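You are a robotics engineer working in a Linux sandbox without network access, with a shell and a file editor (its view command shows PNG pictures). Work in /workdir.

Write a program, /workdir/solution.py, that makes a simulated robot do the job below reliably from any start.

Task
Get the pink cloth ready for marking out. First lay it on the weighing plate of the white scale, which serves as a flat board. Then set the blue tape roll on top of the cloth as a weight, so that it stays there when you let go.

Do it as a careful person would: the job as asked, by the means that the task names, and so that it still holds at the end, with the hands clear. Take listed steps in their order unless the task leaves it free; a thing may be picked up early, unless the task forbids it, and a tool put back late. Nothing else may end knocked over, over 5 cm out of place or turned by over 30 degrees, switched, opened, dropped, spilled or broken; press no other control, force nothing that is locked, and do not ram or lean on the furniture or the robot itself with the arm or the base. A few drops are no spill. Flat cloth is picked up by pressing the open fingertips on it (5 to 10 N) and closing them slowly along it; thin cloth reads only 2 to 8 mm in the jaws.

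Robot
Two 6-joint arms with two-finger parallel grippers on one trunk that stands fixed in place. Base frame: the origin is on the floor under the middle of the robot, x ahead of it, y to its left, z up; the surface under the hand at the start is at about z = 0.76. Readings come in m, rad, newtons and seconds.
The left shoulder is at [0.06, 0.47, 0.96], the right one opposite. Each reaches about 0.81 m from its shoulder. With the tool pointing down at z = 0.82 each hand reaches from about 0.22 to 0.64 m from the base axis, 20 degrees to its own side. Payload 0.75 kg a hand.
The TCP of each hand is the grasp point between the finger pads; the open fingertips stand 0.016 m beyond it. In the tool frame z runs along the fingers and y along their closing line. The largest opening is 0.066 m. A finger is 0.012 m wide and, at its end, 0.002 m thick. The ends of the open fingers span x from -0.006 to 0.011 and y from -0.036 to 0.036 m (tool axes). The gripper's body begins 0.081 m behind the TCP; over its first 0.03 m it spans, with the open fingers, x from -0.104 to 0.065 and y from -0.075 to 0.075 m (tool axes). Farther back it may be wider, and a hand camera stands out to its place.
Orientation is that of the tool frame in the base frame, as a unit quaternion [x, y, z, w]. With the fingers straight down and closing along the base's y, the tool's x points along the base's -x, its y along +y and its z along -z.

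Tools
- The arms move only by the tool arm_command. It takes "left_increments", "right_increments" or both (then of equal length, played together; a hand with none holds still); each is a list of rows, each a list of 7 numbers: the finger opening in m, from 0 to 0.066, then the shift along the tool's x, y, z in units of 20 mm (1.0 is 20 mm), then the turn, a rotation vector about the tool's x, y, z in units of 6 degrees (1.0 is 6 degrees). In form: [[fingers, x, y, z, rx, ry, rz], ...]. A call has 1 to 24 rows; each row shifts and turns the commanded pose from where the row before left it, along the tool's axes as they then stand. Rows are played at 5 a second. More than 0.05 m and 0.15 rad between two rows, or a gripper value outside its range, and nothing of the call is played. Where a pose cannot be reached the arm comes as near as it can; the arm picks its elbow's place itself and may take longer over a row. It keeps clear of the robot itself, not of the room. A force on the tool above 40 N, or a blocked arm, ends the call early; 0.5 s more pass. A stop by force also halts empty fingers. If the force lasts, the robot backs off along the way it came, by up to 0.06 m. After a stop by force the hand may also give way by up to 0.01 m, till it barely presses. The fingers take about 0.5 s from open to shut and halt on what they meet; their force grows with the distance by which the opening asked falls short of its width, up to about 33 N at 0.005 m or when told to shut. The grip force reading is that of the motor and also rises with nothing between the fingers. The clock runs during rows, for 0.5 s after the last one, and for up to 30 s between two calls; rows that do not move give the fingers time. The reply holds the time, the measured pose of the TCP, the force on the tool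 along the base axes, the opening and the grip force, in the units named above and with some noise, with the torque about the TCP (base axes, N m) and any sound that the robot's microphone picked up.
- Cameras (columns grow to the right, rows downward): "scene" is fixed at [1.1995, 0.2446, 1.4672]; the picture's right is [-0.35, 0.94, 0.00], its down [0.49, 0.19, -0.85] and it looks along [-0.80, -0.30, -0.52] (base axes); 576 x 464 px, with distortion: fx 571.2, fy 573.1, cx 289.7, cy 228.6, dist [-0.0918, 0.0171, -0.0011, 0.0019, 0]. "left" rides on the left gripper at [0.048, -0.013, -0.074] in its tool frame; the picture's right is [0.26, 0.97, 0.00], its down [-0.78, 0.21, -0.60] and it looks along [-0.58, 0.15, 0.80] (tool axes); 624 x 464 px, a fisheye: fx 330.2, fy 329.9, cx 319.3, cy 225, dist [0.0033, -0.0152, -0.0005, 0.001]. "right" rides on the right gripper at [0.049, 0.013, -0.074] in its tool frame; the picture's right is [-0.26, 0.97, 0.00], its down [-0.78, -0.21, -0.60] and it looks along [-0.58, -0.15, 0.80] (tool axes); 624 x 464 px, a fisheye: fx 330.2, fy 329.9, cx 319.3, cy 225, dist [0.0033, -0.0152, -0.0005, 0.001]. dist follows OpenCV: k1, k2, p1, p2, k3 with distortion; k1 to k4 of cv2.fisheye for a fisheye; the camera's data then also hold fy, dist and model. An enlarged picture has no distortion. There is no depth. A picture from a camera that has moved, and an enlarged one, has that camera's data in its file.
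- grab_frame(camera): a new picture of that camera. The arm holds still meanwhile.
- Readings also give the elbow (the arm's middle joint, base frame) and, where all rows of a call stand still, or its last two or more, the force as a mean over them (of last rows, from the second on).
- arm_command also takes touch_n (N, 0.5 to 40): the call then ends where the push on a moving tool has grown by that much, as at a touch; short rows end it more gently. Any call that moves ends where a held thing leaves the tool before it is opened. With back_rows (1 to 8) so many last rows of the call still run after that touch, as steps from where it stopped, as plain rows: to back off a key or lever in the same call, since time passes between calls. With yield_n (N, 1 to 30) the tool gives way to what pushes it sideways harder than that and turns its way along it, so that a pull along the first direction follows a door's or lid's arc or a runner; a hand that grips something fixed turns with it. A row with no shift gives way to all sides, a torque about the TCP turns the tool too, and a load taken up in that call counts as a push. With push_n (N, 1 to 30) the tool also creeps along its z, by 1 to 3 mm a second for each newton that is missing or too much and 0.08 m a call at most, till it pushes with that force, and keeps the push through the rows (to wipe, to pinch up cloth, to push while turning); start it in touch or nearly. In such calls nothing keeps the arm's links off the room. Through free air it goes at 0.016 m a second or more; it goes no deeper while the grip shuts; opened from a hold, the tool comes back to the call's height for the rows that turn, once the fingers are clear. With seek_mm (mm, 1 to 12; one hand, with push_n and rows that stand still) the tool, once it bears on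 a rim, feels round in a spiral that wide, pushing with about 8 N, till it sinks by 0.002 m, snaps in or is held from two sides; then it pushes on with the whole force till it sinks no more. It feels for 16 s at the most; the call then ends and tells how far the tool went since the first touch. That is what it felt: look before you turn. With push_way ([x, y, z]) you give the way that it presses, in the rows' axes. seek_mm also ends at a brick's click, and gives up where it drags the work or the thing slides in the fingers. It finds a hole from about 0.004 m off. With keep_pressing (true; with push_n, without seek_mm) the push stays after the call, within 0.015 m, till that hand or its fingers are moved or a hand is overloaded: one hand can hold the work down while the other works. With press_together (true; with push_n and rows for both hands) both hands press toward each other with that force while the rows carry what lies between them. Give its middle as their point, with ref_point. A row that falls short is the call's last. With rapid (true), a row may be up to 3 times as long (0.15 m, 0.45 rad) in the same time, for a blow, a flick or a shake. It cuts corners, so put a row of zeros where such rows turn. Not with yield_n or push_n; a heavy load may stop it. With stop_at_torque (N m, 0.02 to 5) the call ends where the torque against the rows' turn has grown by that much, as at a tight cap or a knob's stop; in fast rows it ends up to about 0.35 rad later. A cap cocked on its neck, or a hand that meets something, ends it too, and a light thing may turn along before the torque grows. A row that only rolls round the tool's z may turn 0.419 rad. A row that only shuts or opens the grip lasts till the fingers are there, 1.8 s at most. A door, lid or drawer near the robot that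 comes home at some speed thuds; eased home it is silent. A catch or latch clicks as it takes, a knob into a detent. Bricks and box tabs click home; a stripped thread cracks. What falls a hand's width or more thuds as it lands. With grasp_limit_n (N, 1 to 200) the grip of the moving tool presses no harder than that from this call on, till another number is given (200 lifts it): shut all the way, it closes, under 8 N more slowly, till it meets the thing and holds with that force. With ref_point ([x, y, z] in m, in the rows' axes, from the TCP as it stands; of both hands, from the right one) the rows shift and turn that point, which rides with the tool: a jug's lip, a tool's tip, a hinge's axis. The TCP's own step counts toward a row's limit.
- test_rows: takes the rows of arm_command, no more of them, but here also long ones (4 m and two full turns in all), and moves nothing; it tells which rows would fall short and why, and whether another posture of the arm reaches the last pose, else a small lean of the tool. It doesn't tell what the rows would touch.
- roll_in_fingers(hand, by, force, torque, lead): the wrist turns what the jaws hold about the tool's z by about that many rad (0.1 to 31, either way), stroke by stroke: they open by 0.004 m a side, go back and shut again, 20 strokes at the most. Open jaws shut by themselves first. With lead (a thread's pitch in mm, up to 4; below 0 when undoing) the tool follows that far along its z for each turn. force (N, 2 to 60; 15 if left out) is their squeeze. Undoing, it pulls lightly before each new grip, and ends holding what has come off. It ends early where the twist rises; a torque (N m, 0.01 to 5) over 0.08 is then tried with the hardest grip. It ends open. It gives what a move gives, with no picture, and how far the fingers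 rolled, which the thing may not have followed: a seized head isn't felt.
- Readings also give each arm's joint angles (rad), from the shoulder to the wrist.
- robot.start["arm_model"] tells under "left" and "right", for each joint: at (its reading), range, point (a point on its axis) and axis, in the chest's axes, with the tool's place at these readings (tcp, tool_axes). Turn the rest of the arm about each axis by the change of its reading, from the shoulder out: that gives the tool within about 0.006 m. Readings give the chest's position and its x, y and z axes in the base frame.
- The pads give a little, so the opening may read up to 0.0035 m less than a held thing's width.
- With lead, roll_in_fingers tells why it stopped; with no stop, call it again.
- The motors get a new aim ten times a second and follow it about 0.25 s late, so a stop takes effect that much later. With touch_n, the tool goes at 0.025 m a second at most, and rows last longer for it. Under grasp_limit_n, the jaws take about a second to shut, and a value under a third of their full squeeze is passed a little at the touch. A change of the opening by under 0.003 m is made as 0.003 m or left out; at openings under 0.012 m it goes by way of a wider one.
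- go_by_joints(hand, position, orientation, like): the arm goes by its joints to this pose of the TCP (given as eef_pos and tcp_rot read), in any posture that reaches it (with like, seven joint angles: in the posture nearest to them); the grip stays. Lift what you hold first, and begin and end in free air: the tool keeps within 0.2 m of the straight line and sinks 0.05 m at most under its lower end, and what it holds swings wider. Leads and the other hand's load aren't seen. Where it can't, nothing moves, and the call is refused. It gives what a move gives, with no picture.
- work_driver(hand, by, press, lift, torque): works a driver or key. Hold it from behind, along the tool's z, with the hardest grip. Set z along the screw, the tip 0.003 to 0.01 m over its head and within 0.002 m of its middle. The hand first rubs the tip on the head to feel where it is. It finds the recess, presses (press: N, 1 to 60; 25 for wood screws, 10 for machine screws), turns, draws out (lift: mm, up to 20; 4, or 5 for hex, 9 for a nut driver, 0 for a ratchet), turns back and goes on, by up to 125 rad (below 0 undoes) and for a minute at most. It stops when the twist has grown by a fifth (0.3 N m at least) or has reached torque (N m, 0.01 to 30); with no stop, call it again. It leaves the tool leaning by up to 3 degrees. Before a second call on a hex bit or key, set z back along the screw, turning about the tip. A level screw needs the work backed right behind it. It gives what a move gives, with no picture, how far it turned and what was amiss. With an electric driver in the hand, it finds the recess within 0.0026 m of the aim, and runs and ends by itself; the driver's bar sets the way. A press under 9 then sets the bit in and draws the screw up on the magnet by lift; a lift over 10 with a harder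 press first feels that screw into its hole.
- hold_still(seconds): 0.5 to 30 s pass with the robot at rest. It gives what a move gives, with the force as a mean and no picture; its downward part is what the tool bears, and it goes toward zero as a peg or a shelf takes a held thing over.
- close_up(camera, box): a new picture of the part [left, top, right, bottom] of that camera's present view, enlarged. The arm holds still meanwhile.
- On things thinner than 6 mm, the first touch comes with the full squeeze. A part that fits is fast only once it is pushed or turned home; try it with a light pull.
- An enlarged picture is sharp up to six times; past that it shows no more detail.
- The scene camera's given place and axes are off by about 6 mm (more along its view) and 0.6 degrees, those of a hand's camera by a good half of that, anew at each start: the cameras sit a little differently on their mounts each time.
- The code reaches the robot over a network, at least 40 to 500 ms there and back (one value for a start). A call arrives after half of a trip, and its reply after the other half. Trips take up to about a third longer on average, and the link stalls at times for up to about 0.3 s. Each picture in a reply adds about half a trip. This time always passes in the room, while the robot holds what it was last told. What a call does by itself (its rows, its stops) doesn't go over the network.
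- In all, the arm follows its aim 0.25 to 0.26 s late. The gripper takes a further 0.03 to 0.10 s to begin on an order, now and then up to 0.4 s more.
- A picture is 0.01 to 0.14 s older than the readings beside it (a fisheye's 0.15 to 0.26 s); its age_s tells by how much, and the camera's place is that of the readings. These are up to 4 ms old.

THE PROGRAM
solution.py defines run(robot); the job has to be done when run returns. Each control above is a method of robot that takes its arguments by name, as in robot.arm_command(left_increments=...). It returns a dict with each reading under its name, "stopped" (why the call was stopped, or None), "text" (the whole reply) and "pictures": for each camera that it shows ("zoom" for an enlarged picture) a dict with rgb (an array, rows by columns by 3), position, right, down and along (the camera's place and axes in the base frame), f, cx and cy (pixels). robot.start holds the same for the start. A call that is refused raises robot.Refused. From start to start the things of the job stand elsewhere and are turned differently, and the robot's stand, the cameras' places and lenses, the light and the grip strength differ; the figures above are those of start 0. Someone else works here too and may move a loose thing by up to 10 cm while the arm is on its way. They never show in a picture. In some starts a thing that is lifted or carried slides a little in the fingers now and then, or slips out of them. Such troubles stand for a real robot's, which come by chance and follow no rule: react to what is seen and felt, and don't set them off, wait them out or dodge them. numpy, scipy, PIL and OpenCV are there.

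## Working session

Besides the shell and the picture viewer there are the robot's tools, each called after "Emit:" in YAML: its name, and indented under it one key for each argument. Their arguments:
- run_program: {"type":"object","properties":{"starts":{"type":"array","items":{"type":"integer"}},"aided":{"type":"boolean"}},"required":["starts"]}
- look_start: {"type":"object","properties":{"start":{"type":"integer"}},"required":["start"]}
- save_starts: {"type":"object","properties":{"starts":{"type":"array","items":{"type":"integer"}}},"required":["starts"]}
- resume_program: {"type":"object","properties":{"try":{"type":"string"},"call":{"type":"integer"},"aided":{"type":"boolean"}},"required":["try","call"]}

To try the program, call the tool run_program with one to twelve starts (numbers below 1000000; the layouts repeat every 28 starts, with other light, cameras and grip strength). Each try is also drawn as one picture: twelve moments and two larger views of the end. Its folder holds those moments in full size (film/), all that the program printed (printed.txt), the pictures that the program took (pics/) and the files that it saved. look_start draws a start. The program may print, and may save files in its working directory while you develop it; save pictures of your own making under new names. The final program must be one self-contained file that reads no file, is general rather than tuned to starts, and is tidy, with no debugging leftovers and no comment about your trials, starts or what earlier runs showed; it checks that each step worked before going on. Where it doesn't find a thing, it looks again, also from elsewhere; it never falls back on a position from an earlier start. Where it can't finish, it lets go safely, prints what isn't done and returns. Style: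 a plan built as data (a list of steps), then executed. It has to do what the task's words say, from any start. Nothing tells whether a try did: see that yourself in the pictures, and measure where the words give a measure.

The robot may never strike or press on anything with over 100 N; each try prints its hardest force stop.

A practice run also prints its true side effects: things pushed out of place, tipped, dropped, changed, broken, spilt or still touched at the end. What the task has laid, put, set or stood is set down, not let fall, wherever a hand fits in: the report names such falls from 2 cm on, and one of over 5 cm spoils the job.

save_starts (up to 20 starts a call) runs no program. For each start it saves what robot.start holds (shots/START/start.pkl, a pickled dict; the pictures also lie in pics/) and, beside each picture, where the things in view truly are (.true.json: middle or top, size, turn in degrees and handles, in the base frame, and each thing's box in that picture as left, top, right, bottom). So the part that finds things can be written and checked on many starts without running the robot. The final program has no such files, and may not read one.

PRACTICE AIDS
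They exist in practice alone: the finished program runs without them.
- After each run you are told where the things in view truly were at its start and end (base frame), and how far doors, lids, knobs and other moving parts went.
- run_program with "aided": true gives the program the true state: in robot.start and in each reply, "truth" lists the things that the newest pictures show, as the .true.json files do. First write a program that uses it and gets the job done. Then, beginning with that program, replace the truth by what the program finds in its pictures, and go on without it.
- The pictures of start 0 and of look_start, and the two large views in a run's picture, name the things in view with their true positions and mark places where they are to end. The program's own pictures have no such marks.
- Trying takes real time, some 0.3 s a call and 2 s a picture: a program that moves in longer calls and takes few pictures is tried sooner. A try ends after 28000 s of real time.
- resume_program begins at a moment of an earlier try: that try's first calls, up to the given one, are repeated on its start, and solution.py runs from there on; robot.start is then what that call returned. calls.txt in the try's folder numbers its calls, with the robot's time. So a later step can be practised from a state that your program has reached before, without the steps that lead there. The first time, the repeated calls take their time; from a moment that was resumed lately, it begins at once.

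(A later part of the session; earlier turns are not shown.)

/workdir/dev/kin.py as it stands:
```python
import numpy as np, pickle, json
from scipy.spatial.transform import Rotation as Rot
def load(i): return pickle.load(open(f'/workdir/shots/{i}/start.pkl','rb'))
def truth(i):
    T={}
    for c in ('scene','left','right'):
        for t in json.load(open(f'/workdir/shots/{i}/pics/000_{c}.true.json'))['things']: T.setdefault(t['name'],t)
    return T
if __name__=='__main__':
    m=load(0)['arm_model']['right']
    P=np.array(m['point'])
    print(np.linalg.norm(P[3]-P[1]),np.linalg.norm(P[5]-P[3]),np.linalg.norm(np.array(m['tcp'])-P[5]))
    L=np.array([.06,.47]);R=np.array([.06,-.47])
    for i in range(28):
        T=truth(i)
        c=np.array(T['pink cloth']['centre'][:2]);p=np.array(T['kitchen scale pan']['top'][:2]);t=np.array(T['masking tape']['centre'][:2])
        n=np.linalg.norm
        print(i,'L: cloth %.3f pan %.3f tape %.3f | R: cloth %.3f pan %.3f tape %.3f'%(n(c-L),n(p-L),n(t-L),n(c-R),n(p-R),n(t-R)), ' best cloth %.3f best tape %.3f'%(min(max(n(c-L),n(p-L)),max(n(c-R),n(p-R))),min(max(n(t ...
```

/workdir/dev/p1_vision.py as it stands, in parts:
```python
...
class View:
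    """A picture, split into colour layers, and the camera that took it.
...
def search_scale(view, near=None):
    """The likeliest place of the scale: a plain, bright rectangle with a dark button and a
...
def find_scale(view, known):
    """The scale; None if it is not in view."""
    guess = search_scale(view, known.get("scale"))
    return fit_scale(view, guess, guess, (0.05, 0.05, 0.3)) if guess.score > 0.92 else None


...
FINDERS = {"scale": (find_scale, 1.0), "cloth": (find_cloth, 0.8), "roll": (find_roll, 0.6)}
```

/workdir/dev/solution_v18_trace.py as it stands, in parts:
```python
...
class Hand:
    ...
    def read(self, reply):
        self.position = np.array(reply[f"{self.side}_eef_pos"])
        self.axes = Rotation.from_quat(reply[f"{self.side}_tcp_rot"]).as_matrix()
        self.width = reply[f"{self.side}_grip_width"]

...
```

```bash
cd /workdir && cat dev/p0_head.py dev/p1_vision.py
```

```text
"""Lay the pink cloth on the scale's weighing plate, then weigh it down with the tape roll.

The job is the list PLAN at the end of this file. After every piece of work the robot looks at
the bench again and takes up the first step of the plan whose aim does not hold.
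"""
from collections import Counter
from contextlib import suppress
from dataclasses import dataclass, replace
from itertools import product
from typing import Callable

import cv2
import numpy as np
from numpy.linalg import norm
from scipy.optimize import least_squares
from scipy.spatial.transform import Rotation

UP = np.array([0.0, 0.0, 1.0])

# The things of the job (m). The scale's own x runs from its display to its far end.
BENCH_Z = 0.76
PLATE_Z = BENCH_Z + 0.018
CLOTH_HEIGHT = 0.020  # at which the heaped cloth shows its outline
SCALE_HALF = np.array([0.110, 0.085])
SCALE_CORNER, SCALE_LIP = 0.018, 0.005
PLATE_MIDDLE = np.array([0.018, 0.0])
BUTTON_MIDDLE, BUTTON_RADIUS = np.array([-0.086, -0.055]), 0.009
DISPLAY_MIDDLE, DISPLAY_HALF = np.array([-0.086, 0.0]), np.array([0.012, 0.030])
ROLL_RADIUS, ROLL_CORE, ROLL_HOLE, ROLL_HEIGHT = 0.056, 0.0415, 0.038, 0.025
ROLL_WALL = (ROLL_RADIUS + ROLL_HOLE) / 2

# Where things are sought. If the scene camera misses one, the hands wait elsewhere (these are
# the left one's places), and then look at the bench themselves.
SEARCH_AREA = ((0.12, 0.72), (-0.60, 0.60))
SEARCH_CELL = 0.003
PARKING = [(0.30, 0.36), (0.30, 0.62), (0.20, 0.18)]
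LOOKOUTS = [(0.40, 0.12), (0.38, -0.12), (0.30, -0.30), (0.38, 0.30), (0.28, 0.0)]

# The robot (m): the gripper's outline in the tool's axes, and the front top edge of the deck.
OPEN = 0.066
WRIST_BACK = 0.20
TIP_EDGE = np.array([0.011, 0.0, 0.016])
GRIPPER_HULL = np.array([[x, y * sign, z] for xs, y, z in (((-0.006, 0.011), 0.036, 0.016),
                                                           ((-0.015, 0.020), 0.050, -0.020),
                                                           ((-0.025, 0.030), 0.063, -0.050),
                                                           ((-0.104, 0.065), 0.075, -0.081),
                                                           ((-0.104, 0.065), 0.075, -0.111))
                         for x in xs for sign in (-1, 0, 1)])
DECK_X, DECK_Z = 0.19, 0.84
TRAVEL_Z, LOOK_Z = 0.92, 1.0
CREEP = 0.003  # how far the soft arm slides ahead as it comes to bear on something


class Setback(Exception):
    """Something went otherwise than it should; the text says what."""


# ---------------------------------------------------------------- pictures

def turned(angle):
    """The matrix of a turn in the plane."""
    return np.array([[np.cos(angle), -np.sin(angle)], [np.sin(angle), np.cos(angle)]])


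def at_height(xy, z):
    xy = np.asarray(xy, float)[..., :2]
    return np.concatenate([xy, np.full(xy.shape[:-1] + (1,), z)], axis=-1)


def spokes(count):
    """Unit vectors spread evenly round a circle."""
    angles = np.linspace(0, 2 * np.pi, count, endpoint=False)
    return np.stack([np.cos(angles), np.sin(angles)], axis=-1)


def disc(radius):
    return cv2.getStructuringElement(cv2.MORPH_ELLIPSE, (2 * radius + 1, 2 * radius + 1))


GRID = np.stack(np.meshgrid(*(np.arange(*span, SEARCH_CELL) for span in SEARCH_AREA),
                            indexing="ij"), axis=-1)


class View:
    """A picture, split into colour layers, and the camera that took it.

    A hand's camera is some way off its given pose. `error` (a shift, and a turn about the TCP)
    holds the best estimate of that, `doubt` its likely size. The fixed one is taken as given.
    """

    def __init__(self, picture, tcp=None):
        self.lens = {key: picture[key] for key in ("f", "fy", "cx", "cy", "dist", "model")}
        self.position = np.array(picture["position"], float)
        axes = np.array([picture[key] for key in ("right", "down", "along")], float).T
        self.axes = Rotation.from_matrix(axes).as_matrix()
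        self.pivot = self.position if tcp is None else np.array(tcp, float)
        self.error = self.likely_error = np.zeros(6)
        self.doubt = np.repeat([0.005, 0.045], 3)
        if tcp is None:
            self.settle()

        rgb = cv2.GaussianBlur(picture["rgb"].astype(np.float32), (0, 0), 0.8) + 4
        grey = rgb.mean(axis=2)
        red, blue = np.log(rgb[..., 0] / rgb[..., 1]), np.log(rgb[..., 2] / rgb[..., 1])
        neutral = (abs(red) < 0.17) & (abs(blue) < 0.2) & (rgb.max(axis=2) < 254)
        neutral &= grey >= 0.6 * np.percentile(grey[neutral], 95)
        red, blue = red - np.median(red[neutral]), blue - np.median(blue[neutral])
        grey /= np.percentile(grey[neutral], 75)
        is_pink = (red > 0.1) & (blue > 0.07) & (abs(red - blue - 0.07) < 0.11) & (grey > 0.22)
        is_blue = (blue > 0.2) & (blue - red > 0.38) & (grey > 0.1)
        self.pink = cv2.morphologyEx(is_pink.astype(np.float32), cv2.MORPH_OPEN, disc(1))
        self.blue = cv2.GaussianBlur(is_blue.astype(np.float32), (0, 0), 1.0)
        self.light = np.log(grey)
        self.green = -(red + blue) / 2
        # Broad dark patches are the robot or the picture's rim: nothing is known behind them.
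        dark = ((grey < 0.36) & ~is_blue & ~is_pink).astype(np.float32)
        dark = cv2.morphologyEx(dark, cv2.MORPH_OPEN, disc(7 if tcp is None else 11))
        self.seen = 1 - cv2.dilate(dark, disc(3))

    def settle(self):
        """Take the camera's pose as known from now on."""
        self.likely_error, self.doubt = self.error, np.full(6, 1e-4)

    def eye(self):
        """Where the camera is, by the best estimate."""
        turn = Rotation.from_rotvec(self.error[3:])
        return self.pivot + self.error[:3] + turn.apply(self.position - self.pivot)

    def project(self, points, error=None):
        """The pixels of points given in the base frame."""
        error = self.error if error is None else error
        turn = Rotation.from_rotvec(error[3:]).as_matrix()
        local = ((points - self.pivot - error[:3]) @ turn + self.pivot - self.position) @ self.axes
        x, y, z = np.moveaxis(local, -1, 0)
        k = self.lens["dist"]
        angle = np.arctan2(np.hypot(x, y), z)
        if self.lens["model"] == "fisheye":
            bent = angle * np.polyval([k[3], k[2], k[1], k[0], 1], angle ** 2)
            gain = bent / np.maximum(np.hypot(x, y), 1e-9)
            u, v = x * gain, y * gain
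            widest = 1.4
        else:
            x, y = x / np.maximum(z, 1e-3), y / np.maximum(z, 1e-3)
            r2 = x * x + y * y
            gain = np.polyval([k[4], k[1], k[0], 1], r2)
            u = x * gain + 2 * k[2] * x * y + k[3] * (r2 + 2 * x * x)
            v = y * gain + 2 * k[3] * x * y + k[2] * (r2 + 2 * y * y)
            widest = 0.9
        pixels = np.stack([self.lens["f"] * u + self.lens["cx"],
                           self.lens["fy"] * v + self.lens["cy"]], axis=-1)
        return np.where((angle < widest)[..., None], pixels, -1000.0)

    def sample(self, points, *layers):
        """The layers' values at a 2-D array of points; 0 outside the picture."""
        pixels = self.project(points).astype(np.float32)
        return [cv2.remap(layer, pixels, None, cv2.INTER_LINEAR) for layer in layers]


def fit_outline(view, layer, usable, least_step, outline, guess, expected, doubt, ranges):
    """Fit a thing's pose, and the camera's error, to the edges where `layer` falls off.

    outline(pose) gives points on the thing's outline and the ways outward from them. Edges
    are sought within each of `ranges` in turn, beginning at `guess`; the pose is held to
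    `expected` within about `doubt`. Returns the pose and updates view.error.
    """
    pose = np.array(guess, float)
    prior = np.concatenate([view.likely_error, expected])
    spread = np.concatenate([view.doubt, doubt])
    for reach in ranges:
        points, outward = outline(pose)
        offsets = np.linspace(-1.3 * reach, 1.3 * reach, 53)
        lines = points[:, None] + offsets[:, None] * outward[:, None]
        values, valid = view.sample(lines, layer, usable)
        gap = max(1, round(0.0015 / (offsets[1] - offsets[0])))
        steps = np.zeros_like(values)
        steps[:, gap:-gap] = values[:, :-2 * gap] - values[:, 2 * gap:]
        steps[cv2.erode(valid, np.ones((1, 2 * gap + 1))) < 0.9] = 0
        best = np.argmax(steps * (1 - (offsets / offsets[-1]) ** 2 / 2), axis=1)
        found = np.flatnonzero(steps[np.arange(len(best)), best] > least_step)
        if len(found) < 12:
            break
        edges = view.project(lines[found, best[found]])
        tangent = np.cross(outward[found], UP) * 0.001
        along = view.project(points[found] + tangent) - view.project(points[found] - tangent)
        normals = along[:, ::-1] * [1, -1] / (norm(along, axis=1)[:, None] + 1e-9)
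        slack = max(1.0, reach / 5 * view.lens["f"] / norm(points.mean(axis=0) - view.position))

        def residuals(state):
            pixels = view.project(outline(state[6:])[0][found], state[:6])
            miss = np.sum((pixels - edges) * normals, axis=1) / slack
            return np.concatenate([np.sign(miss) * np.sqrt(np.log1p(miss ** 2)) * 0.7,
                                   (state - prior) / spread])

        state = least_squares(residuals, np.concatenate([view.error, pose]), x_scale=spread,
                              max_nfev=25).x
        view.error, pose = state[:6], state[6:]
    return pose


# ---------------------------------------------------------------- the scale

@dataclass
class Scale:
    middle: np.ndarray
    yaw: float
    score: float

    def place(self, local):
        return self.middle + local @ turned(self.yaw).T

    def local(self, points):
        return (points[..., :2] - self.middle) @ turned(self.yaw)

    def plate(self):
        return self.place(PLATE_MIDDLE)

    def beyond(self, points):
        """How far points lie outside the scale's top; below 0 inside."""
        over = abs(self.local(points)) - SCALE_HALF
        return norm(np.maximum(over, 0), axis=-1) + np.minimum(over.max(axis=-1), 0)

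    def bears(self, spot):
        """Whether a thing with its middle at this spot rests on the scale."""
        return self.beyond(spot) < 0.035

    def beside(self, spot, gap, along=PLATE_MIDDLE[0]):
        """The place `gap` off that long side of the scale on which the spot lies."""
        return self.place(np.array([along, np.copysign(SCALE_HALF[1] + gap, self.local(spot)[1])]))


def scale_rim():
    """Points on the rim of the scale's top and their outward normals, in its own frame."""
    straight = SCALE_HALF - SCALE_CORNER
    points, normals = [], []
    for normal in spokes(4).round():
        along = normal[::-1] * straight
        count = round(abs(along).sum() / 0.004)
        points += [normal * SCALE_HALF + part * along for part in np.linspace(-1, 1, count)]
        normals += [normal] * count
    return np.array(points), np.array(normals)


RIM_POINTS, RIM_NORMALS = scale_rim()


def lattice(middle, half, step):
    """Points that cover a rectangle evenly."""
    counts = np.round(2 * np.asarray(half) / step).astype(int)
    lines = [((np.arange(count) + 0.5) / count * 2 - 1) for count in counts]
    return middle + half * np.array(list(product(*lines)))


def scale_signs(view):
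    """Maps of the bench that show dark spots, green tints, clutter and sloping brightness."""
    light, green, seen, pink, blue = view.sample(at_height(GRID, PLATE_Z), view.light, view.green,
                                                 view.seen, view.pink, view.blue)
    free = cv2.erode(((seen > 0.9) & (pink + blue < 0.1)).astype(np.float32), disc(1))
    slope = np.stack(np.gradient(cv2.GaussianBlur(light, (0, 0), 0.7)), axis=-1) * free[..., None]
    steepness = norm(slope, axis=-1)
    depth = cv2.morphologyEx(cv2.GaussianBlur(light, (0, 0), 1.0), cv2.MORPH_BLACKHAT, disc(5))
    depth = cv2.filter2D(depth, -1, disc(3) / disc(3).sum())
    spots = np.tanh(depth / 0.4) * cv2.erode(free, disc(2))
    tint = cv2.GaussianBlur(green, (0, 0), 1.5)
    tint = np.clip(cv2.morphologyEx(tint, cv2.MORPH_TOPHAT, disc(7)) / 0.025, 0, 1) * free
    clutter = np.clip(steepness / 0.05 - 0.5, 0, 1) * cv2.erode(free, disc(3))
    clutter = cv2.GaussianBlur(clutter, (0, 0), 3)
    return spots, tint, clutter, slope / np.hypot(steepness, 0.03)[..., None]


def search_scale(view, near=None):
    """The likeliest place of the scale: a plain, bright rectangle with a dark button and a
    greenish display. Fewer of these signs will do at the place where it was last seen, `near`."""
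    spots, tint, clutter, slope = scale_signs(view)
    yaws, favour = np.radians(range(-180, 180, 4)), 0
    if near:
        yaws = near.yaw + np.radians(range(-24, 25, 2))
        favour = np.interp(norm(GRID - near.middle, axis=-1), (0.03, 0.045), (0.3, 0))

    def mean_at(layer, offsets, pad=50):
        padded = np.pad(layer, pad)
        return sum(padded[i:i + GRID.shape[0], j:j + GRID.shape[1]]
                   for i, j in np.round(offsets / SEARCH_CELL).astype(int) + pad) / len(offsets)

    finds = []
    for yaw in yaws:
        turn = turned(yaw).T
        score = (favour + 0.5 * mean_at(spots, BUTTON_MIDDLE[None] @ turn)
                 + 0.25 * mean_at(tint, lattice(DISPLAY_MIDDLE, DISPLAY_HALF, 0.012) @ turn)
                 - 2.0 * mean_at(clutter, lattice(0.01, (0.06, 0.06), 0.024) @ turn))
        for normal in spokes(4).round():
            falling = np.clip(-slope @ (normal @ turn).astype(np.float32), 0, 1) ** 2
            falling = cv2.GaussianBlur(cv2.dilate(falling, disc(1)), (0, 0), 1.0)
            score += 0.25 * mean_at(falling, RIM_POINTS[RIM_NORMALS @ normal > 0.5][::2] @ turn)
        cell = np.unravel_index(score.argmax(), score.shape)
        finds.append(Scale(GRID[cell], yaw, score[cell]))
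    return max(finds, key=lambda scale: scale.score)


def fit_scale(view, guess, expected, doubt):
    """Fit the button and the long sides first, as the short ones are easily mistaken for the
    edge of a shadow or of the display; then the whole rim."""
    facing = np.sum((guess.local(view.eye()) - RIM_POINTS) * RIM_NORMALS, axis=1) > 0
    shape = np.vstack([at_height(RIM_POINTS, 0) - facing[:, None] * SCALE_LIP * UP,
                       at_height(BUTTON_MIDDLE + BUTTON_RADIUS * spokes(32), 0)])
    outward = at_height(np.vstack([RIM_NORMALS, -spokes(32)]), 0)
    on_short_side = np.concatenate([abs(RIM_NORMALS[:, 0]) > 0.5, np.zeros(32, bool)])
    usable = view.seen * (cv2.dilate(view.pink + view.blue, disc(3)) < 0.1)

    def outline(pose):
        turn = Rotation.from_rotvec(pose[2] * UP).as_matrix().T
        return at_height(pose, PLATE_Z) + shape[part] @ turn, outward[part] @ turn

    pose = [*guess.middle, guess.yaw]
    for part, ranges in ((~on_short_side, (0.008, 0.005)), (slice(None), (0.005, 0.003))):
        pose = fit_outline(view, view.light, usable, 0.035, outline, pose,
                           [*expected.middle, expected.yaw], doubt, ranges)
    return Scale(pose[:2], pose[2], guess.score)


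def find_scale(view, known):
    """The scale; None if it is not in view."""
    guess = search_scale(view, known.get("scale"))
    return fit_scale(view, guess, guess, (0.05, 0.05, 0.3)) if guess.score > 0.92 else None


# ---------------------------------------------------------------- the tape roll

@dataclass
class Roll:
    middle: np.ndarray
    top_z: float
    slope: np.ndarray
    score: float


def search_roll(view, top_z):
    """The likeliest place of a blue ring of the roll's size, and its score."""
    blue, seen = view.sample(at_height(GRID, top_z), view.blue, view.seen)
    widened = cv2.GaussianBlur(cv2.dilate(blue, disc(1)), (0, 0), 0.8)
    steps = np.arange(-20, 21) * SEARCH_CELL
    radius = np.hypot(*np.meshgrid(steps, steps))
    band = (abs(radius - (ROLL_CORE + ROLL_RADIUS) / 2) < 0.004).astype(np.float32)
    hole = (radius < 0.8 * ROLL_HOLE).astype(np.float32)
    score = (cv2.filter2D(widened - 0.5 * seen * (1 - widened), -1, band / band.sum())
             - cv2.filter2D(blue, -1, hole / hole.sum()))
    cell = np.unravel_index(score.argmax(), score.shape)
    return GRID[cell], score[cell]


def find_roll(view, known):
    """The roll, fitted to the outline of its blue tape; None if it is not in view."""
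    levels = (BENCH_Z + ROLL_HEIGHT, PLATE_Z + 0.005 + ROLL_HEIGHT)
    finds = [find for find in (search_roll(view, top_z) for top_z in levels) if find[1] > 0.35]
    if not finds:
        return None
    middles, scores = zip(*finds)
    between = np.mean(middles, axis=0)
    if ("scale" in known and known["scale"].bears(between)
            or "cloth" in known and norm(known["cloth"].middle - between) < 0.075):
        middle, top_z, doubt = middles[-1], levels[-1], (0.05, 0.05, 0.008, 0.12, 0.12)
    else:
        middle, top_z, doubt = middles[0], levels[0], (0.05, 0.05, 0.001, 0.005, 0.005)

    ways = at_height(spokes(72), 0)
    facing = ways[:, :2] @ (view.eye()[:2] - middle) > ROLL_RADIUS
    rim = ways * ROLL_RADIUS - facing[:, None] * ROLL_HEIGHT * UP
    shape, outward = np.vstack([rim, ways * ROLL_CORE]), np.vstack([ways, -ways])

    def outline(pose):
        turn = Rotation.from_rotvec([pose[4], -pose[3], 0]).as_matrix().T
        return pose[:3] + shape @ turn, outward @ turn

    guess = [*middle, top_z, 0, 0]
    pose = fit_outline(view, view.blue, view.seen, 0.25, outline, guess, guess, doubt,
                       (0.012, 0.008, 0.005, 0.004))
    return Roll(pose[:2], pose[2], pose[3:], max(scores))


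# ---------------------------------------------------------------- the cloth

@dataclass
class Cloth:
    middle: np.ndarray
    score: float


def outline_cloth(view, level):
    """The hull of the largest pink patch and of those close to it, which the roll may part from
    it or hide a little of. The score is the share of its border that is in plain view."""
    pink, blue, seen = view.sample(at_height(GRID, level + CLOTH_HEIGHT),
                                   view.pink, view.blue, view.seen)
    _, labels, stats, middles = cv2.connectedComponentsWithStats((pink > 0.5).astype(np.uint8))
    areas = stats[1:, cv2.CC_STAT_AREA] * SEARCH_CELL ** 2
    if areas.max(initial=0) < 0.0008:
        return None
    close = norm(middles[1:] - middles[1 + areas.argmax()], axis=1) * SEARCH_CELL < 0.11
    pieces = np.isin(labels, 1 + np.flatnonzero(close & (areas > 0.0001))).astype(np.uint8)
    pieces |= cv2.dilate(pieces, disc(6)) & (blue > 0.5)
    patch = cv2.fillConvexPoly(pieces.copy(), cv2.convexHull(cv2.findNonZero(pieces)), 1)
    if patch.sum() * SEARCH_CELL ** 2 < 0.003:
        return None
    border = cv2.dilate(patch, disc(2)) > patch
    return Cloth(GRID[patch > 0].mean(axis=0), seen[border].mean())


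def find_cloth(view, known):
    """The cloth, on the scale or on the bench; None if it is not in view."""
    cloth = outline_cloth(view, PLATE_Z)
    if cloth and "scale" in known and known["scale"].bears(cloth.middle):
        return cloth
    return outline_cloth(view, BENCH_Z)


# For each thing: how it is found, and the score from which no second look is needed.
FINDERS = {"scale": (find_scale, 1.0), "cloth": (find_cloth, 0.8), "roll": (find_roll, 0.6)}
```

```bash
cd /workdir && cat dev/p2_hands.py dev/p3_job.py
```

```text
# ---------------------------------------------------------------- the hands

def tool_axes(yaw, lean):
    """The tool's axes when it points down, leaning by `lean` toward the heading `yaw`."""
    angles = np.stack(np.broadcast_arrays(yaw, -lean), axis=-1)
    return Rotation.from_euler("ZY", angles).as_matrix() * [-1, 1, -1]


def off_deck(position, axes):
    """How far the gripper stays clear of the robot's deck in this pose, or in each of these."""
    hull = position[..., None, :] + GRIPPER_HULL @ np.swapaxes(axes, -1, -2)
    return np.maximum(hull[..., 0] - DECK_X, hull[..., 2] - DECK_Z).min(axis=-1)


class Hand:
    """One arm. The soft joints leave `position` some way off `aim`, the commanded place."""

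    def __init__(self, robot, side):
        self.robot, self.side = robot, side
        self.outward = 1 if side == "left" else -1
        self.shoulder = np.array([0.06, 0.47 * self.outward, 0.96])
        self.read(robot.start)
        self.aim_at_readings()
        self.opening = OPEN
        self.parked_at = None

    def read(self, reply):
        self.position = np.array(reply[f"{self.side}_eef_pos"])
        self.axes = Rotation.from_quat(reply[f"{self.side}_tcp_rot"]).as_matrix()
        self.width = reply[f"{self.side}_grip_width"]

    def aim_at_readings(self):
        """After a stop, or where the arm fell short, its command stays where it has got to."""
        self.aim, self.aim_axes = self.position, self.axes

    def heading(self, spot):
        x, y = spot - self.shoulder[:2]
        return np.arctan2(y, x)

    def sag(self):
        """How far the tool is below its aim."""
        return self.aim[2] - self.position[2]

    def holds_something(self):
        return self.opening == 0 and self.width > 0.0012

    def move(self, aim, axes=None, stride=0.03, least_rows=1):
        """Move the aim along a straight line, `stride` a row."""
        axes = self.aim_axes if axes is None else axes
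        turn = Rotation.from_matrix(self.aim_axes.T @ axes).as_rotvec()
        count = int(np.ceil(max(least_rows, norm(aim - self.aim) / stride, norm(turn) / 0.12)))
        rows = []
        for index in range(count):
            frame = self.aim_axes @ Rotation.from_rotvec(turn * index / count).as_matrix()
            step = np.hstack([(aim - self.aim) @ frame / 0.02, np.degrees(turn) / 6]) / count
            rows.append([self.opening, *step.tolist()])
        self.parked_at = None
        for first in range(0, count, 24):
            reply = self.robot.arm_command(**{f"{self.side}_increments": rows[first:first + 24]})
            self.read(reply)
            if reply["stopped"]:
                self.aim_at_readings()
                raise Setback(reply["stopped"])
        self.aim, self.aim_axes = aim, axes
        if norm(self.position - aim) > 0.055:
            self.aim_at_readings()
            raise Setback(f"the {self.side} hand fell short of its aim")

    def set_fingers(self, *openings):
        """Go through these openings one by one, which makes the fingers slow."""
        for self.opening in openings:
            self.move(self.aim, least_rows=2 if self.opening == 0 else 1)

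    def rise_to(self, z, stride=0.01):
        """Go straight up till the readings show the TCP at this height."""
        for _ in range(4):
            if self.position[2] < z - 0.004:
                self.move(self.aim + (z - self.position[2]) * UP, stride=stride)

    def lower_to(self, position, axes):
        """Come down on a place; the last stretch makes up for the lag read just above it."""
        self.move(position + 0.015 * UP, axes, stride=0.01)
        self.move(self.aim + position - self.position, stride=0.005)

    def touch_down(self, lowest_z):
        """Sink in short steps till the tool no longer follows its aim: it then presses with
        some 5 to 10 N. Tells whether that happened before the TCP came to lowest_z."""
        heights = [self.position[2]]
        while heights[-1] > lowest_z + 0.002:
            self.move(self.aim - 0.004 * UP)
            heights.append(self.position[2])
            stalled = len(heights) > 2 and heights[-3] - heights[-1] < 0.003
            if self.sag() < (-0.008 if stalled else -0.022):
                return True
        return False

    def set_down(self, lowest_z):
        """Sink till what the fingers hold just bears: the tool then stays a little farther behind
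        its aim than in free air. Tells whether that happened before the TCP came to lowest_z."""
        sags = []
        while self.position[2] > lowest_z:
            self.move(self.aim - 0.003 * UP)
            if self.sag() < (np.median(sags) - 0.0025 if len(sags) > 2 else -0.014):
                return True
            sags.append(self.sag())
        return False

    def ease_off(self):
        """Bring the aim to the tool's height: it stays where it is, and no longer presses."""
        self.move(self.aim - self.sag() * UP, stride=0.005)

    def travel(self, position, axes):
        """Go to a pose by way of the free air above the bench."""
        if self.position[2] < TRAVEL_Z - 0.02:
            self.move(at_height(self.aim, TRAVEL_Z), stride=0.015)
        if position[2] < TRAVEL_Z:
            self.move(at_height(position, TRAVEL_Z), axes)
            self.move(position, stride=0.012)
        else:
            self.move(position, axes)

    def park(self, place=PARKING[0]):
        if self.parked_at != place:
            position = np.array([place[0], place[1] * self.outward, LOOK_Z])
            self.travel(position, tool_axes(-0.4 * self.outward, 0))
            if norm(self.position - self.aim) > 0.02:
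                self.aim_at_readings()
            self.parked_at = place

    def view(self):
        self.read(self.robot.hold_still(seconds=0.5))
        return View(self.robot.grab_frame(camera=self.side)["pictures"][self.side], self.position)

    def view_from_above(self, spot):
        way = spot - self.shoulder[:2]
        station = self.shoulder[:2] + way / norm(way) * min(norm(way) - 0.06, 0.48)
        self.travel(at_height(station, LOOK_Z), tool_axes(self.heading(spot), 0))
        return self.view()

    def let_go(self):
        """Set down whatever the fingers hold where they are, open them and go up."""
        if self.holds_something():
            self.ease_off()
            self.touch_down(BENCH_Z + 0.018)
            self.ease_off()
        if self.opening == 0:
            self.set_fingers(0.025, 0.04)
        self.rise_to(TRAVEL_Z)


# ---------------------------------------------------------------- choosing a grip

@dataclass
class Grip:
    """How a hand holds a thing: the tool's lean, where along the closing line the thing's
    middle lies, and the tool's heading at the start and at the end of the move."""
    hand: Hand
    lean: float
    side: float
    start_yaw: float = 0.0
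    end_yaw: float = 0.0
    cost: float = 0.0

    def pose(self, spot, tip_z, yaw):
        """The TCP and tool axes for the thing's middle at spot and the fingertips at tip_z."""
        axes = tool_axes(yaw, self.lean)
        return at_height(spot - (axes @ [0, self.side, 0.008])[..., :2], self.tcp_z(tip_z)), axes

    def tcp_z(self, tip_z):
        return tip_z + TIP_EDGE @ [np.sin(self.lean), 0, np.cos(self.lean)]

    def spot(self):
        """Where the held thing's middle is by the readings."""
        return (self.hand.position + self.hand.axes @ [0, self.side, 0.008])[:2]

    def best_yaw(self, spot, scale):
        """The heading that least stretches the arm and best keeps it off things, and its cost."""
        swings = np.radians(range(-100, 101, 4))
        yaws = self.hand.heading(spot) + swings
        position, axes = self.pose(spot, BENCH_Z, yaws)
        stretch = norm(position - WRIST_BACK * axes[..., 2] - self.hand.shoulder, axis=1)
        tips = position[:, None] + np.linspace(-0.036, 0.036, 5)[:, None] * axes[:, None, :, 1]
        off_button = norm(scale.local(tips) - BUTTON_MIDDLE, axis=-1).min(axis=1)
        cost = (0.3 * swings ** 2 + 1000 * np.maximum(stretch - 0.52, 0) ** 2
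                + 1000 * np.maximum(stretch - 0.57, 0)
                + 150 * np.maximum(0.03 - off_deck(position, axes), 0)
                + 400 * np.maximum(0.03 - off_button, 0))
        if self.side and not scale.bears(spot):
            # The outer finger needs bare bench: off the scale, yet not toward unknown things.
            outer = -np.sign(self.side) * axes[:, :2, 1]
            away = (spot - scale.middle) / norm(spot - scale.middle)
            cost += 200 * np.maximum(0.012 - scale.beyond(spot + 0.085 * outer), 0)
            cost += 4 * np.maximum(outer @ away - 0.5, 0)
        return yaws[cost.argmin()], cost.min()


def choose_grip(hands, sides, start, end, scale):
    """The easiest grip for taking a thing from start to end."""
    options = []
    for hand, lean, side in product(hands, np.radians(range(0, 37, 2)), sides):
        grip = Grip(hand, lean, side)
        grip.start_yaw, start_cost = grip.best_yaw(start, scale)
        grip.end_yaw, end_cost = grip.best_yaw(end, scale)
        twist = grip.end_yaw - grip.start_yaw
        grip.cost = start_cost + end_cost + 8 * lean ** 2 + 0.3 * twist ** 2
        options.append(grip)
    return min(options, key=lambda option: option.cost)


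# ---------------------------------------------------------------- the job

@dataclass(frozen=True)
class Handling:
    """How a kind of thing is handled."""
    name: str
    radius: float
    sides: tuple        # where along the closing line its middle may lie
    stand_off: tuple    # from where the hand looks at it, from the grip in the tool's axes
    trust: float        # how much that look counts against the survey
    scatter: float      # how far the two may differ if it has not been moved
    opening: float
    widths: tuple       # what the jaws read when they hold it


CLOTH = Handling("cloth", radius=0.075, sides=(0,), stand_off=(0.03, 0, -0.11), trust=0.3,
                 scatter=0.042, opening=OPEN, widths=(0.0012, 0.025))
ROLL = Handling("roll", radius=ROLL_RADIUS, sides=(-ROLL_WALL, ROLL_WALL),
                stand_off=(0, 0, -0.065), trust=1.0, scatter=0.025, opening=0.055,
                widths=(0.011, 0.026))


class Job:
    """What is known of the bench, and the move in hand."""

    def __init__(self, robot):
        self.robot = robot
        self.hands = [Hand(robot, "left"), Hand(robot, "right")]
        self.known = {}
        self.drift = np.zeros(2)
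        self.tries = Counter()
        self.kind = self.goal = self.grip = None

    @property
    def scale(self):
        return self.known["scale"]

    @property
    def cloth(self):
        return self.known["cloth"]

    @property
    def roll(self):
        return self.known["roll"]

    def make_way_for(self, hand):
        for other in self.hands:
            if other is not hand:
                other.park()

    def scene_view(self):
        return View(self.robot.grab_frame(camera="scene")["pictures"]["scene"])

    def view_from_above(self, spot):
        hand = min(self.hands, key=lambda hand: norm(spot - hand.shoulder[:2]))
        self.make_way_for(hand)
        return hand.view_from_above(spot)

    def views(self):
        """Pictures of the bench from one place after another."""
        for place in PARKING:
            for hand in self.hands:
                hand.park(place)
            yield self.scene_view()
        for spot in LOOKOUTS:
            yield self.view_from_above(np.array(spot))

    def survey(self):
        """Find all three things afresh."""
        found, doubtful = {}, dict(FINDERS)
        for view in self.views():
            for name, (find, sure) in list(doubtful.items()):
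                thing = find(view, self.known | found)
                if thing and (name not in found or thing.score > found[name].score):
                    found[name] = thing
                if thing and thing.score >= sure:
                    del doubtful[name]
            if not doubtful:
                break
        missing = [name for name in FINDERS if name not in found]
        if missing:
            raise Setback("not found: the " + " and the ".join(missing))
        self.known = self.measure_at_scale(found)

    def measure_at_scale(self, found):
        """Look at the scale from close by, and measure everything against it."""
        view = self.view_from_above(found["scale"].plate())
        scale = find_scale(view, found)
        if scale is None or norm(scale.middle - found["scale"].middle) > 0.04:
            raise Setback("the scale is not where it was seen")
        scale = fit_scale(view, scale, found["scale"], (0.008, 0.008, 0.01))
        view.settle()
        self.drift = scale.middle - found["scale"].middle
        things = {"scale": scale}
        for name in ("cloth", "roll"):
            find, sure = FINDERS[name]
            things[name] = replace(found[name], middle=found[name].middle + self.drift)
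            close = find(view, things) if scale.bears(things[name].middle) else None
            if close and close.score >= sure:
                things[name] = close
        return things

    def roll_is_on_cloth(self):
        return norm(self.roll.middle - self.cloth.middle) < 0.075

    def level(self, spot):
        """The height of what bears a thing at this spot."""
        return PLATE_Z if self.scale.bears(spot) else BENCH_Z

    def grip_pose(self, above=0.0):
        """The pose in which the hand takes the thing, or so much above it."""
        thing = self.known[self.kind.name]
        tip_z = self.level(thing.middle)
        if self.kind is ROLL:
            to_wall = self.grip.pose(thing.middle, 0, self.grip.start_yaw)[0][:2] - thing.middle
            # On the cloth the grip is shallow, lest the fingers take the cloth along.
            depth = 0.013 if self.roll_is_on_cloth() else 0.019
            tip_z = thing.top_z + thing.slope @ to_wall - depth
        return self.grip.pose(thing.middle, tip_z + above, self.grip.start_yaw)

    def goal_pose(self, above):
        """The pose at the goal with the fingertips so much above what bears the thing."""
        return self.grip.pose(self.goal, self.level(self.goal) + above, self.grip.end_yaw)

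    def spare_spot(self):
        """A free place beside the scale, from which a hand can take the thing to the plate."""
        thing, other = (self.cloth, ROLL) if self.kind is CLOTH else (self.roll, CLOTH)
        toward_robot = np.array([self.scale.middle[0], -1.0])
        spots = [self.scale.beside(toward_robot, self.kind.radius + gap, along)
                 for gap in (0.02, 0.05) for along in (0.0, -0.04, -0.08)]

        def cost(spot):
            room = norm(spot - self.known[other.name].middle) - other.radius - self.kind.radius
            return 500 * max(-room, 0) + sum(
                choose_grip(self.hands, self.kind.sides, start, end, self.scale).cost
                for start, end in ((thing.middle, spot), (spot, self.scale.plate())))

        return min(spots, key=cost)

    def plan_grip(self):
        """Choose hand and grip. Where no hand reaches both ends, go part of the way first."""
        start = self.known[self.kind.name].middle
        self.grip = choose_grip(self.hands, self.kind.sides, start, self.goal, self.scale)
        if self.grip.cost > 9 and norm((halfway := self.spare_spot()) - start) > 0.05:
            self.goal = halfway
            self.grip = choose_grip(self.hands, self.kind.sides, start, self.goal, self.scale)
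        if self.grip.cost > 25:
            raise Setback(f"no hand can safely take the {self.kind.name} where it lies")

    def check_hold(self):
        least, most = self.kind.widths
        if not least < self.grip.hand.width < most:
            raise Setback(f"the {self.kind.name} is not in the fingers")


# ---------------------------------------------------------------- the pieces of work

def reach_for(job):
    """Bring a hand up to the thing, and look from there that it lies where it is expected."""
    name, higher = job.kind.name, 0.0
    find, _ = FINDERS[name]
    for _ in range(4):
        job.plan_grip()
        hand = job.grip.hand
        job.make_way_for(hand)
        position, axes = job.grip_pose(above=higher)
        hand.opening = job.kind.opening
        hand.travel(position + axes @ job.kind.stand_off, axes)
        expected, seen = job.known[name], find(hand.view(), job.known)
        if seen is None:
            higher += 0.05
            continue
        offset = seen.middle - expected.middle
        if norm(offset) < job.kind.scatter:
            # A small offset is largely the readings' own error, which holds at the goal too.
            job.known[name] = replace(seen, middle=expected.middle + job.kind.trust * offset)
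            job.goal = job.goal + job.kind.trust * offset / 2
            return
        job.known[name], higher = seen, 0.0
    raise Setback(f"the {name} is not where it was seen")


def pinch_cloth(job):
    """Press the open fingertips on the cloth and close them slowly along it."""
    hand = job.grip.hand
    hand.move(*job.grip_pose(above=0.065), stride=0.012)
    hand.lower_to(*job.grip_pose(above=0.018))
    if not hand.touch_down(job.grip_pose(above=-0.025)[0][2]):
        raise Setback("the fingertips found nothing to press the cloth on")
    hand.set_fingers(0.05, 0.035, 0.02, 0)
    job.check_hold()


def draw_cloth_free(job):
    """Draw the cloth low toward the robot first, in case its far hem is caught under the rail."""
    hand = job.grip.hand
    if job.scale.bears(job.cloth.middle):
        return
    start = at_height(hand.position, job.grip.tcp_z(BENCH_Z + 0.055))
    hand.move(start, stride=0.01)
    aim = start
    for length in np.linspace(0.03, 0.14, 12):
        if off_deck(start - [length, 0, hand.sag()], hand.aim_axes) > 0.015:
            aim = start - [length, 0, 0]
        with suppress(Setback):
            hand.move(aim, stride=0.004, least_rows=3)
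        job.check_hold()
        if length > 0.065 and hand.position[0] - aim[0] < 0.006:
            return
    raise Setback("the cloth does not come free")


def grip_roll(job):
    """Come down astride the roll's wall, close on it, and look that it is held as intended."""
    hand = job.grip.hand
    hand.lower_to(*job.grip_pose(above=0.027))
    depth_z = job.grip_pose()[0][2]
    if hand.touch_down(depth_z) and hand.position[2] > depth_z + 0.007:
        raise Setback("a finger met something before it was astride the roll")
    hand.set_fingers(0.04, 0.028, 0)
    job.check_hold()
    seen = find_roll(hand.view(), job.known)
    if seen and norm(seen.middle - job.grip.spot()) > ROLL_WALL:
        raise Setback("the fingers have the roll by the wrong side")


def carry_height(job, spot):
    """The fingertips' height on the way: low, so that a thing that slips out falls little."""
    if job.kind is CLOTH:
        return BENCH_Z + 0.072
    over_cloth = np.interp(norm(spot - job.cloth.middle), (0.115, 0.155), (0.036, 0))
    return BENCH_Z + 0.047 + over_cloth


def carry(job):
    """Carry the thing to its goal; onto or off the scale by its side, away from the button."""
    grip, hand, scale = job.grip, job.grip.hand, job.scale
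    path = [grip.spot(), job.goal]
    outside = [spot for spot in path if not scale.bears(spot)]
    if len(outside) == 1:
        path.insert(1, scale.beside(outside[0], 0.06))
    marks = np.cumsum([0, *norm(np.diff(path, axis=0), axis=1)])
    hand.rise_to(grip.tcp_z(carry_height(job, path[0])))
    for part in np.linspace(0, 1, int(marks[-1] / 0.04) + 2)[1:]:
        job.check_hold()
        spot = np.array([np.interp(part * marks[-1], marks, line) for line in np.transpose(path)])
        yaw = grip.start_yaw + part * (grip.end_yaw - grip.start_yaw)
        position, axes = grip.pose(spot, carry_height(job, spot), yaw)
        hand.move(position + hand.sag() * UP, axes, stride=0.014)
        hand.rise_to(position[2])
    job.check_hold()


def follow_scale(job):
    """See that the scale still stands under the hand, and go after it if it has been moved.
    The hand hides much of it, so only a clear sight of it well away from its place counts."""
    if not job.scale.bears(job.goal):
        return
    last = replace(job.scale, middle=job.scale.middle - job.drift)
    scale = find_scale(job.scene_view(), {"scale": last})
    if scale is None or scale.score < 1 or norm(scale.middle - last.middle) < 0.05:
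        return
    scale.middle = scale.middle + job.drift
    job.goal = scale.place(job.scale.local(job.goal))
    job.cloth.middle = scale.place(job.scale.local(job.cloth.middle))
    job.known["scale"] = scale
    grip = job.grip
    yaw, cost = grip.best_yaw(job.goal, scale)
    if cost > 12:
        job.goal = scale.beside(grip.hand.shoulder, job.kind.radius + 0.02)
        yaw, cost = grip.best_yaw(job.goal, scale)
    grip.start_yaw, grip.end_yaw = grip.end_yaw, yaw
    carry(job)


def lay_cloth(job):
    hand = job.grip.hand
    hand.lower_to(*job.goal_pose(above=0.009))
    hand.set_fingers(0.02, 0.035, 0.05, OPEN)
    hand.rise_to(TRAVEL_Z)


def set_down_roll(job):
    """Lower the roll till it bears, and only then let go. Pressed harder, it would squeeze the
    cloth out from under it."""
    hand = job.grip.hand
    position, axes = job.goal_pose(above=0.036)
    hand.lower_to(position - CREEP * at_height(turned(job.grip.end_yaw)[:, 0], 0), axes)
    job.check_hold()
    if not hand.set_down(job.goal_pose(above=-0.025)[0][2]):
        raise Setback("the roll found nothing to rest on")
    hand.set_fingers(0.028, 0.04)
    hand.rise_to(TRAVEL_Z)


# ---------------------------------------------------------------- the plan

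def cloth_is_laid(job):
    """The cloth lies about the plate's middle. The roll's weight may spread it to one side."""
    slack = 0.018 + 0.007 * job.tries["cloth"] + 0.013 * job.roll_is_on_cloth()
    return norm(job.cloth.middle - job.scale.plate()) < min(slack, 0.045)


def roll_is_out_of_the_way(job):
    return cloth_is_laid(job) or not (job.scale.bears(job.roll.middle) or job.roll_is_on_cloth())


def roll_is_set(job):
    """The roll lies level, with the cloth's middle inside its hole."""
    slack = min(0.022 + 0.005 * job.tries["roll"], ROLL_HOLE)
    return norm(job.roll.middle - job.cloth.middle) < slack and norm(job.roll.slope) < 0.25


@dataclass(frozen=True)
class Step:
    aim: str
    holds: Callable
    kind: Handling
    goal: Callable
    work: tuple


PLAN = [
    Step(aim="the tape roll is out of the cloth's way", holds=roll_is_out_of_the_way,
         kind=ROLL, goal=Job.spare_spot,
         work=(reach_for, grip_roll, carry, set_down_roll)),
    Step(aim="the cloth lies on the weighing plate", holds=cloth_is_laid,
         kind=CLOTH, goal=lambda job: job.scale.plate(),
         work=(reach_for, pinch_cloth, draw_cloth_free, carry, follow_scale, lay_cloth)),
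    Step(aim="the tape roll rests on the cloth", holds=roll_is_set,
         kind=ROLL, goal=lambda job: job.cloth.middle,
         work=(reach_for, grip_roll, carry, follow_scale, set_down_roll)),
]
MOST_ROUNDS = 16


def make_safe(job, action):
    """Have each hand do this, trying again if it is stopped on the way."""
    for hand in job.hands:
        for _ in range(3):
            try:
                action(hand)
                break
            except (Setback, job.robot.Refused) as trouble:
                print(f"The {hand.side} hand was held up: {trouble}")


def run(robot):
    job = Job(robot)
    undone = PLAN[1:]
    for rounds_left in range(MOST_ROUNDS, -1, -1):
        try:
            job.survey()
            undone = [step for step in PLAN if not step.holds(job)]
            if not undone or not rounds_left:
                break
            step = undone[0]
            print(f"Working so that {step.aim}.")
            job.kind = step.kind
            job.goal = step.goal(job)
            for work in step.work:
                work(job)
            job.tries[step.kind.name] += 1
        except (Setback, robot.Refused) as trouble:
            print(f"Setback: {trouble}")
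            make_safe(job, Hand.let_go)
    make_safe(job, Hand.park)
    for step in undone:
        print(f"Not done: {step.aim}.")
    if not undone:
        print("Done: the cloth lies on the plate with the tape roll on it.")
```

View /workdir/runs/036_start307/pics/003_scene.png

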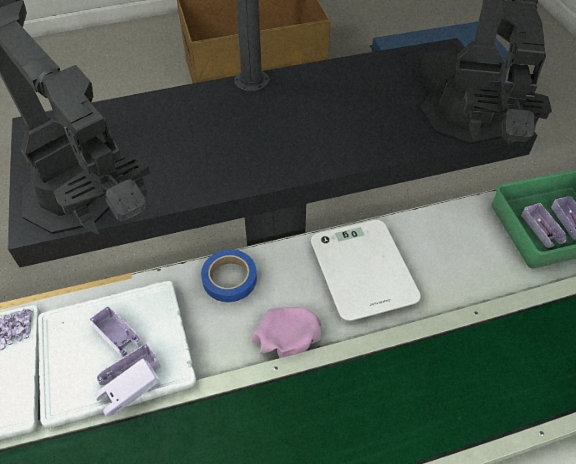

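View /workdir/runs/036_start307/pics/007_left.png

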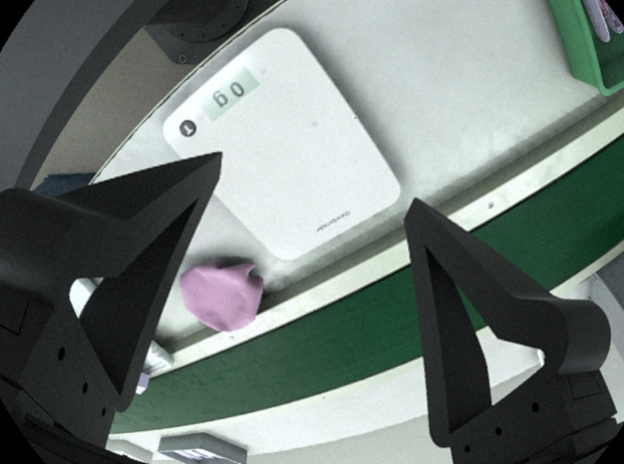

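```bash
cd /workdir && ls dev shots | head -120; cat runs/036_start307/pics/007_left.json; echo; head -20 runs/036_start307/calls.txt | cut -c1-200; cat dev/ev1.py dev/ev11.py
```

```text
dev:
build.sh
cam.py
cloth_views.pkl
clothdata.pkl
dbg1.py
dbg2.py
dbg3.py
e1.py
e2.py
e3.py
e4.py
e5.py
e6.py
ev1.py
ev10.py
ev11.py
ev12.py
ev12a.py
ev13.py
ev14.py
ev15.py
ev16.py
ev17.py
ev18.py
ev2.py
ev3.py
ev4.py
ev5.py
ev6.py
ev7.py
ev8.py
ev9.py
expA.txt
expB.txt
expC.txt
expD.txt
kin.py
lib0.py
mkexp.py
mkexp2.py
mkexp3.py
mlog.py
montage.py
mp.py
ov.py
p0_head.py
p1_vision.py
p1_vision_old.py
p2_hands.py
p3_job.py
quiet.py
show.py
solution_v17.py
solution_v18_trace.py
solution_v19.py
summ.py
t1.py
t2.py
t3.py
trace.py

shots:
0
1
10
100
101
102
103
104
105
106
107
108
109
11
110
111
112
113
114
115
116
117
118
119
12
13
14
15
16
17
18
19
2
20
21
22
23
24
25
26
27
3
4
5
6
7
8
9
{"position": [0.2912, 0.1789, 1.0743], "right": [0.5661, 0.8243, -0.0028], "down": [0.6601, -0.4513, 0.6005], "along": [0.4938, -0.3417, -0.7996], "f": 330.2, "cx": 319.3, "cy": 225.0, "fy": 329.9, "dist": [0.0033, -0.0152, -0.0005, 0.001], "model": "fisheye", "age_s": 0.212}
1 2.6 s arm_command
2 4.6 s arm_command
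3 4.8 s grab_frame
4 9.0 s arm_command
5 10.2 s hold_still
6 10.3 s grab_frame
7 13.4 s arm_command
8 13.5 s grab_frame
9 17.8 s arm_command
10 18.9 s hold_still
11 19.1 s grab_frame
12 22.1 s arm_command
13 22.3 s grab_frame
14 26.4 s arm_command
15 27.5 s hold_still
16 27.7 s grab_frame
17 30.7 s arm_command
18 30.9 s grab_frame
19 35.0 s arm_command
20 36.2 s hold_still
import sys,time,pickle; sys.path.insert(0,'/workdir/dev')
exec(open('/workdir/dev/p0_head.py').read()+open('/workdir/dev/p1_vision.py').read())
from kin import truth,load
np.set_printoptions(precision=1,suppress=True,linewidth=200,floatmode='fixed',sign='+')
E=[]
for i in range(28):
    s=load(i); T=truth(i); t0=time.time(); c='scene'
    v=View(s['pictures'][c]); k={}
    for n,(f,sure) in FINDERS.items():
        r=f(v,k)
        if r: k[n]=r
    t1=time.time()
    out=f"{i:2d} "
    way=v.position[:2]-T['kitchen scale']['centre'][:2]; way/=norm(way)
    row=[]
    for n,tn in (('scale','kitchen scale'),('cloth','pink cloth'),('roll','masking tape')):
        if n in k:
            e=(k[n].middle-T[tn]['centre'][:2])*1000; out+=f"| {n} {e} {k[n].score:.2f} "; row.append(e@way)
    out+=f"yaw {np.degrees(k['scale'].yaw):.1f}"
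    if len(row)==3: E.append(row)
    print(out)
print(t1-t0,np.mean(E,0),np.std(E,0),np.std(np.array(E)-np.array(E)[:,:1],0))
import re,glob,sys,numpy as np
np.set_printoptions(precision=0,suppress=True,linewidth=200)
num=lambda s:np.array([float(x) for x in s.split()])
lay=[];rel=[];ring=[]
for d in sorted(sum([glob.glob(a) for a in sys.argv[1:]],[])):
    if d.endswith(('012_start42','011_start23','start9')): continue
    L=open(d+'/trace.txt').read().split('\n'); prev=None; g=None; nl=0; nr=0; laid=False
    for l in L:
        if l.startswith('GRIP'):
            g=(l.split()[1][0],num(re.search(r'\[(.*?)\]',l).group(1)),'cloth' if 'cloth' in l else 'roll',num(re.search(r'(?:cloth|roll) \[(.*?)\]',l).group(1))); laid=False
        if 'lay_cloth' in l or 'set_down_roll' in l: laid=True
        if l.startswith('SURVEY'): sv={k:num(v) for k,v in re.findall(r'(scale|cloth|roll) \[(.*?)\]',l)}
        if l.startswith('  est'): est=[num(x) for x in re.findall(r'\[(.*?)\]',l)]
        if l.startswith('  TRUE'):
            t=[num(x) for x in re.findall(r'\[([^\[\]]*?)\]',l)[:2]]
            if g and laid and g[2]=='cloth':
                nl+=1
                (lay if nl==1 else rel).append((d[5:],g,t[0][:2],est[0],psv))
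            if g and laid and g[2]=='roll':
                nr+=1
                if nr==1: ring.append((d[5:],g,prev[0][:2],t[0][:2],t[1][:2],est,pest))
            g=None; prev=t; psv=sv; pest=est
for h in 'lr':
    A=[x for x in lay if x[1][0]==h]
    for x in A: print(x[0][-8:],h,x[1][1],'pinch err',x[1][3],'true',x[2],'est-true',x[3]-x[2],'scale err',x[4]['scale'],'survey cloth err',x[4]['cloth'])
    print(h,'first lay mean',np.mean([x[2] for x in A],0),'sd',np.std([x[2] for x in A],0),'pinch err mean',np.mean([x[1][3] for x in A],0),'est-true',np.mean([x[3]-x[2] for x in A],0),np.std([x[3]-x[2] for x in A],0))
    A=[x for x in ring if x[1][0]==h]
    for n,f in (('ring-cloth0',lambda x:x[3]+x[4]-x[2]),('cloth shift',lambda x:x[3]-x[2]),('ring-cloth',lambda x:x[4]),('cloth-plate',lambda x:x[3]),('ring-plate',lambda x:x[3]+x[4]),('est-true cloth',lambda x:x[5][0]-x[3])):
        v=np.array([f(x) for x in A]); print('  ',h,len(A),n,v.mean(0),v.std(0),'max %.0f'%np.hypot(*v.T).max())
```

```bash
cd /workdir && cat > dev/ev20.py <<'EOF'
import sys,time,pickle,json,glob; sys.path.insert(0,'/workdir/dev')
exec(open('/workdir/dev/p0_head.py').read()+open('/workdir/dev/p1_vision.py').read())
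from PIL import Image
np.set_printoptions(precision=3,suppress=True,linewidth=200)
def pic(p):
    d=json.load(open(p+'.json')); d['rgb']=np.array(Image.open(p+'.png').convert('RGB')); return d
def tcp_of(d,side):
    # camera axes -> tool axes
    R=np.array([d[k] for k in ('right','down','along')]).T
    s=1 if side=='left' else -1
    C=np.array([[0.26*s,0.97,0],[-0.78,0.21*s,-0.6],[-0.58,0.15*s,0.8]]).T
    T=R@np.linalg.inv(C)
    return np.array(d['position'])-T@[0.048,-0.013*s,-0.074]
if __name__=='__main__':
    D='/workdir/runs/036_start307/pics/'
    v=View(pic(D+'003_scene')); k={}
    for n,(f,sure) in FINDERS.items():
        r=f(v,k); print(n,r)
        if r: k[n]=r
    d=pic(D+'007_left'); v=View(d,tcp_of(d,'left'))
    print(search_scale(v,k['scale'])); print(search_scale(v))
    print(find_scale(v,k), v.error)
EOF
python3 dev/ev20.py
```

```text
scale Scale(middle=array([0.354, 0.103]), yaw=np.float64(-0.012703189021961192), score=np.float32(1.6404744))
cloth Cloth(middle=array([ 0.455, -0.091]), score=np.float32(1.0))
roll Roll(middle=array([ 0.294, -0.169]), top_z=np.float64(0.7853643056117764), slope=array([-0.003,  0.001]), score=np.float32(0.9739314))
Scale(middle=array([0.39 , 0.066]), yaw=np.float64(-0.012703189021961192), score=np.float64(1.4360301264096051))
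Scale(middle=array([0.39 , 0.066]), yaw=np.float64(0.0), score=np.float32(1.4418619))
Scale(middle=array([0.385, 0.073]), yaw=np.float64(0.0018713960051327879), score=np.float64(1.4360301264096051)) [ 0.    -0.     0.006  0.029  0.015 -0.   ]
```

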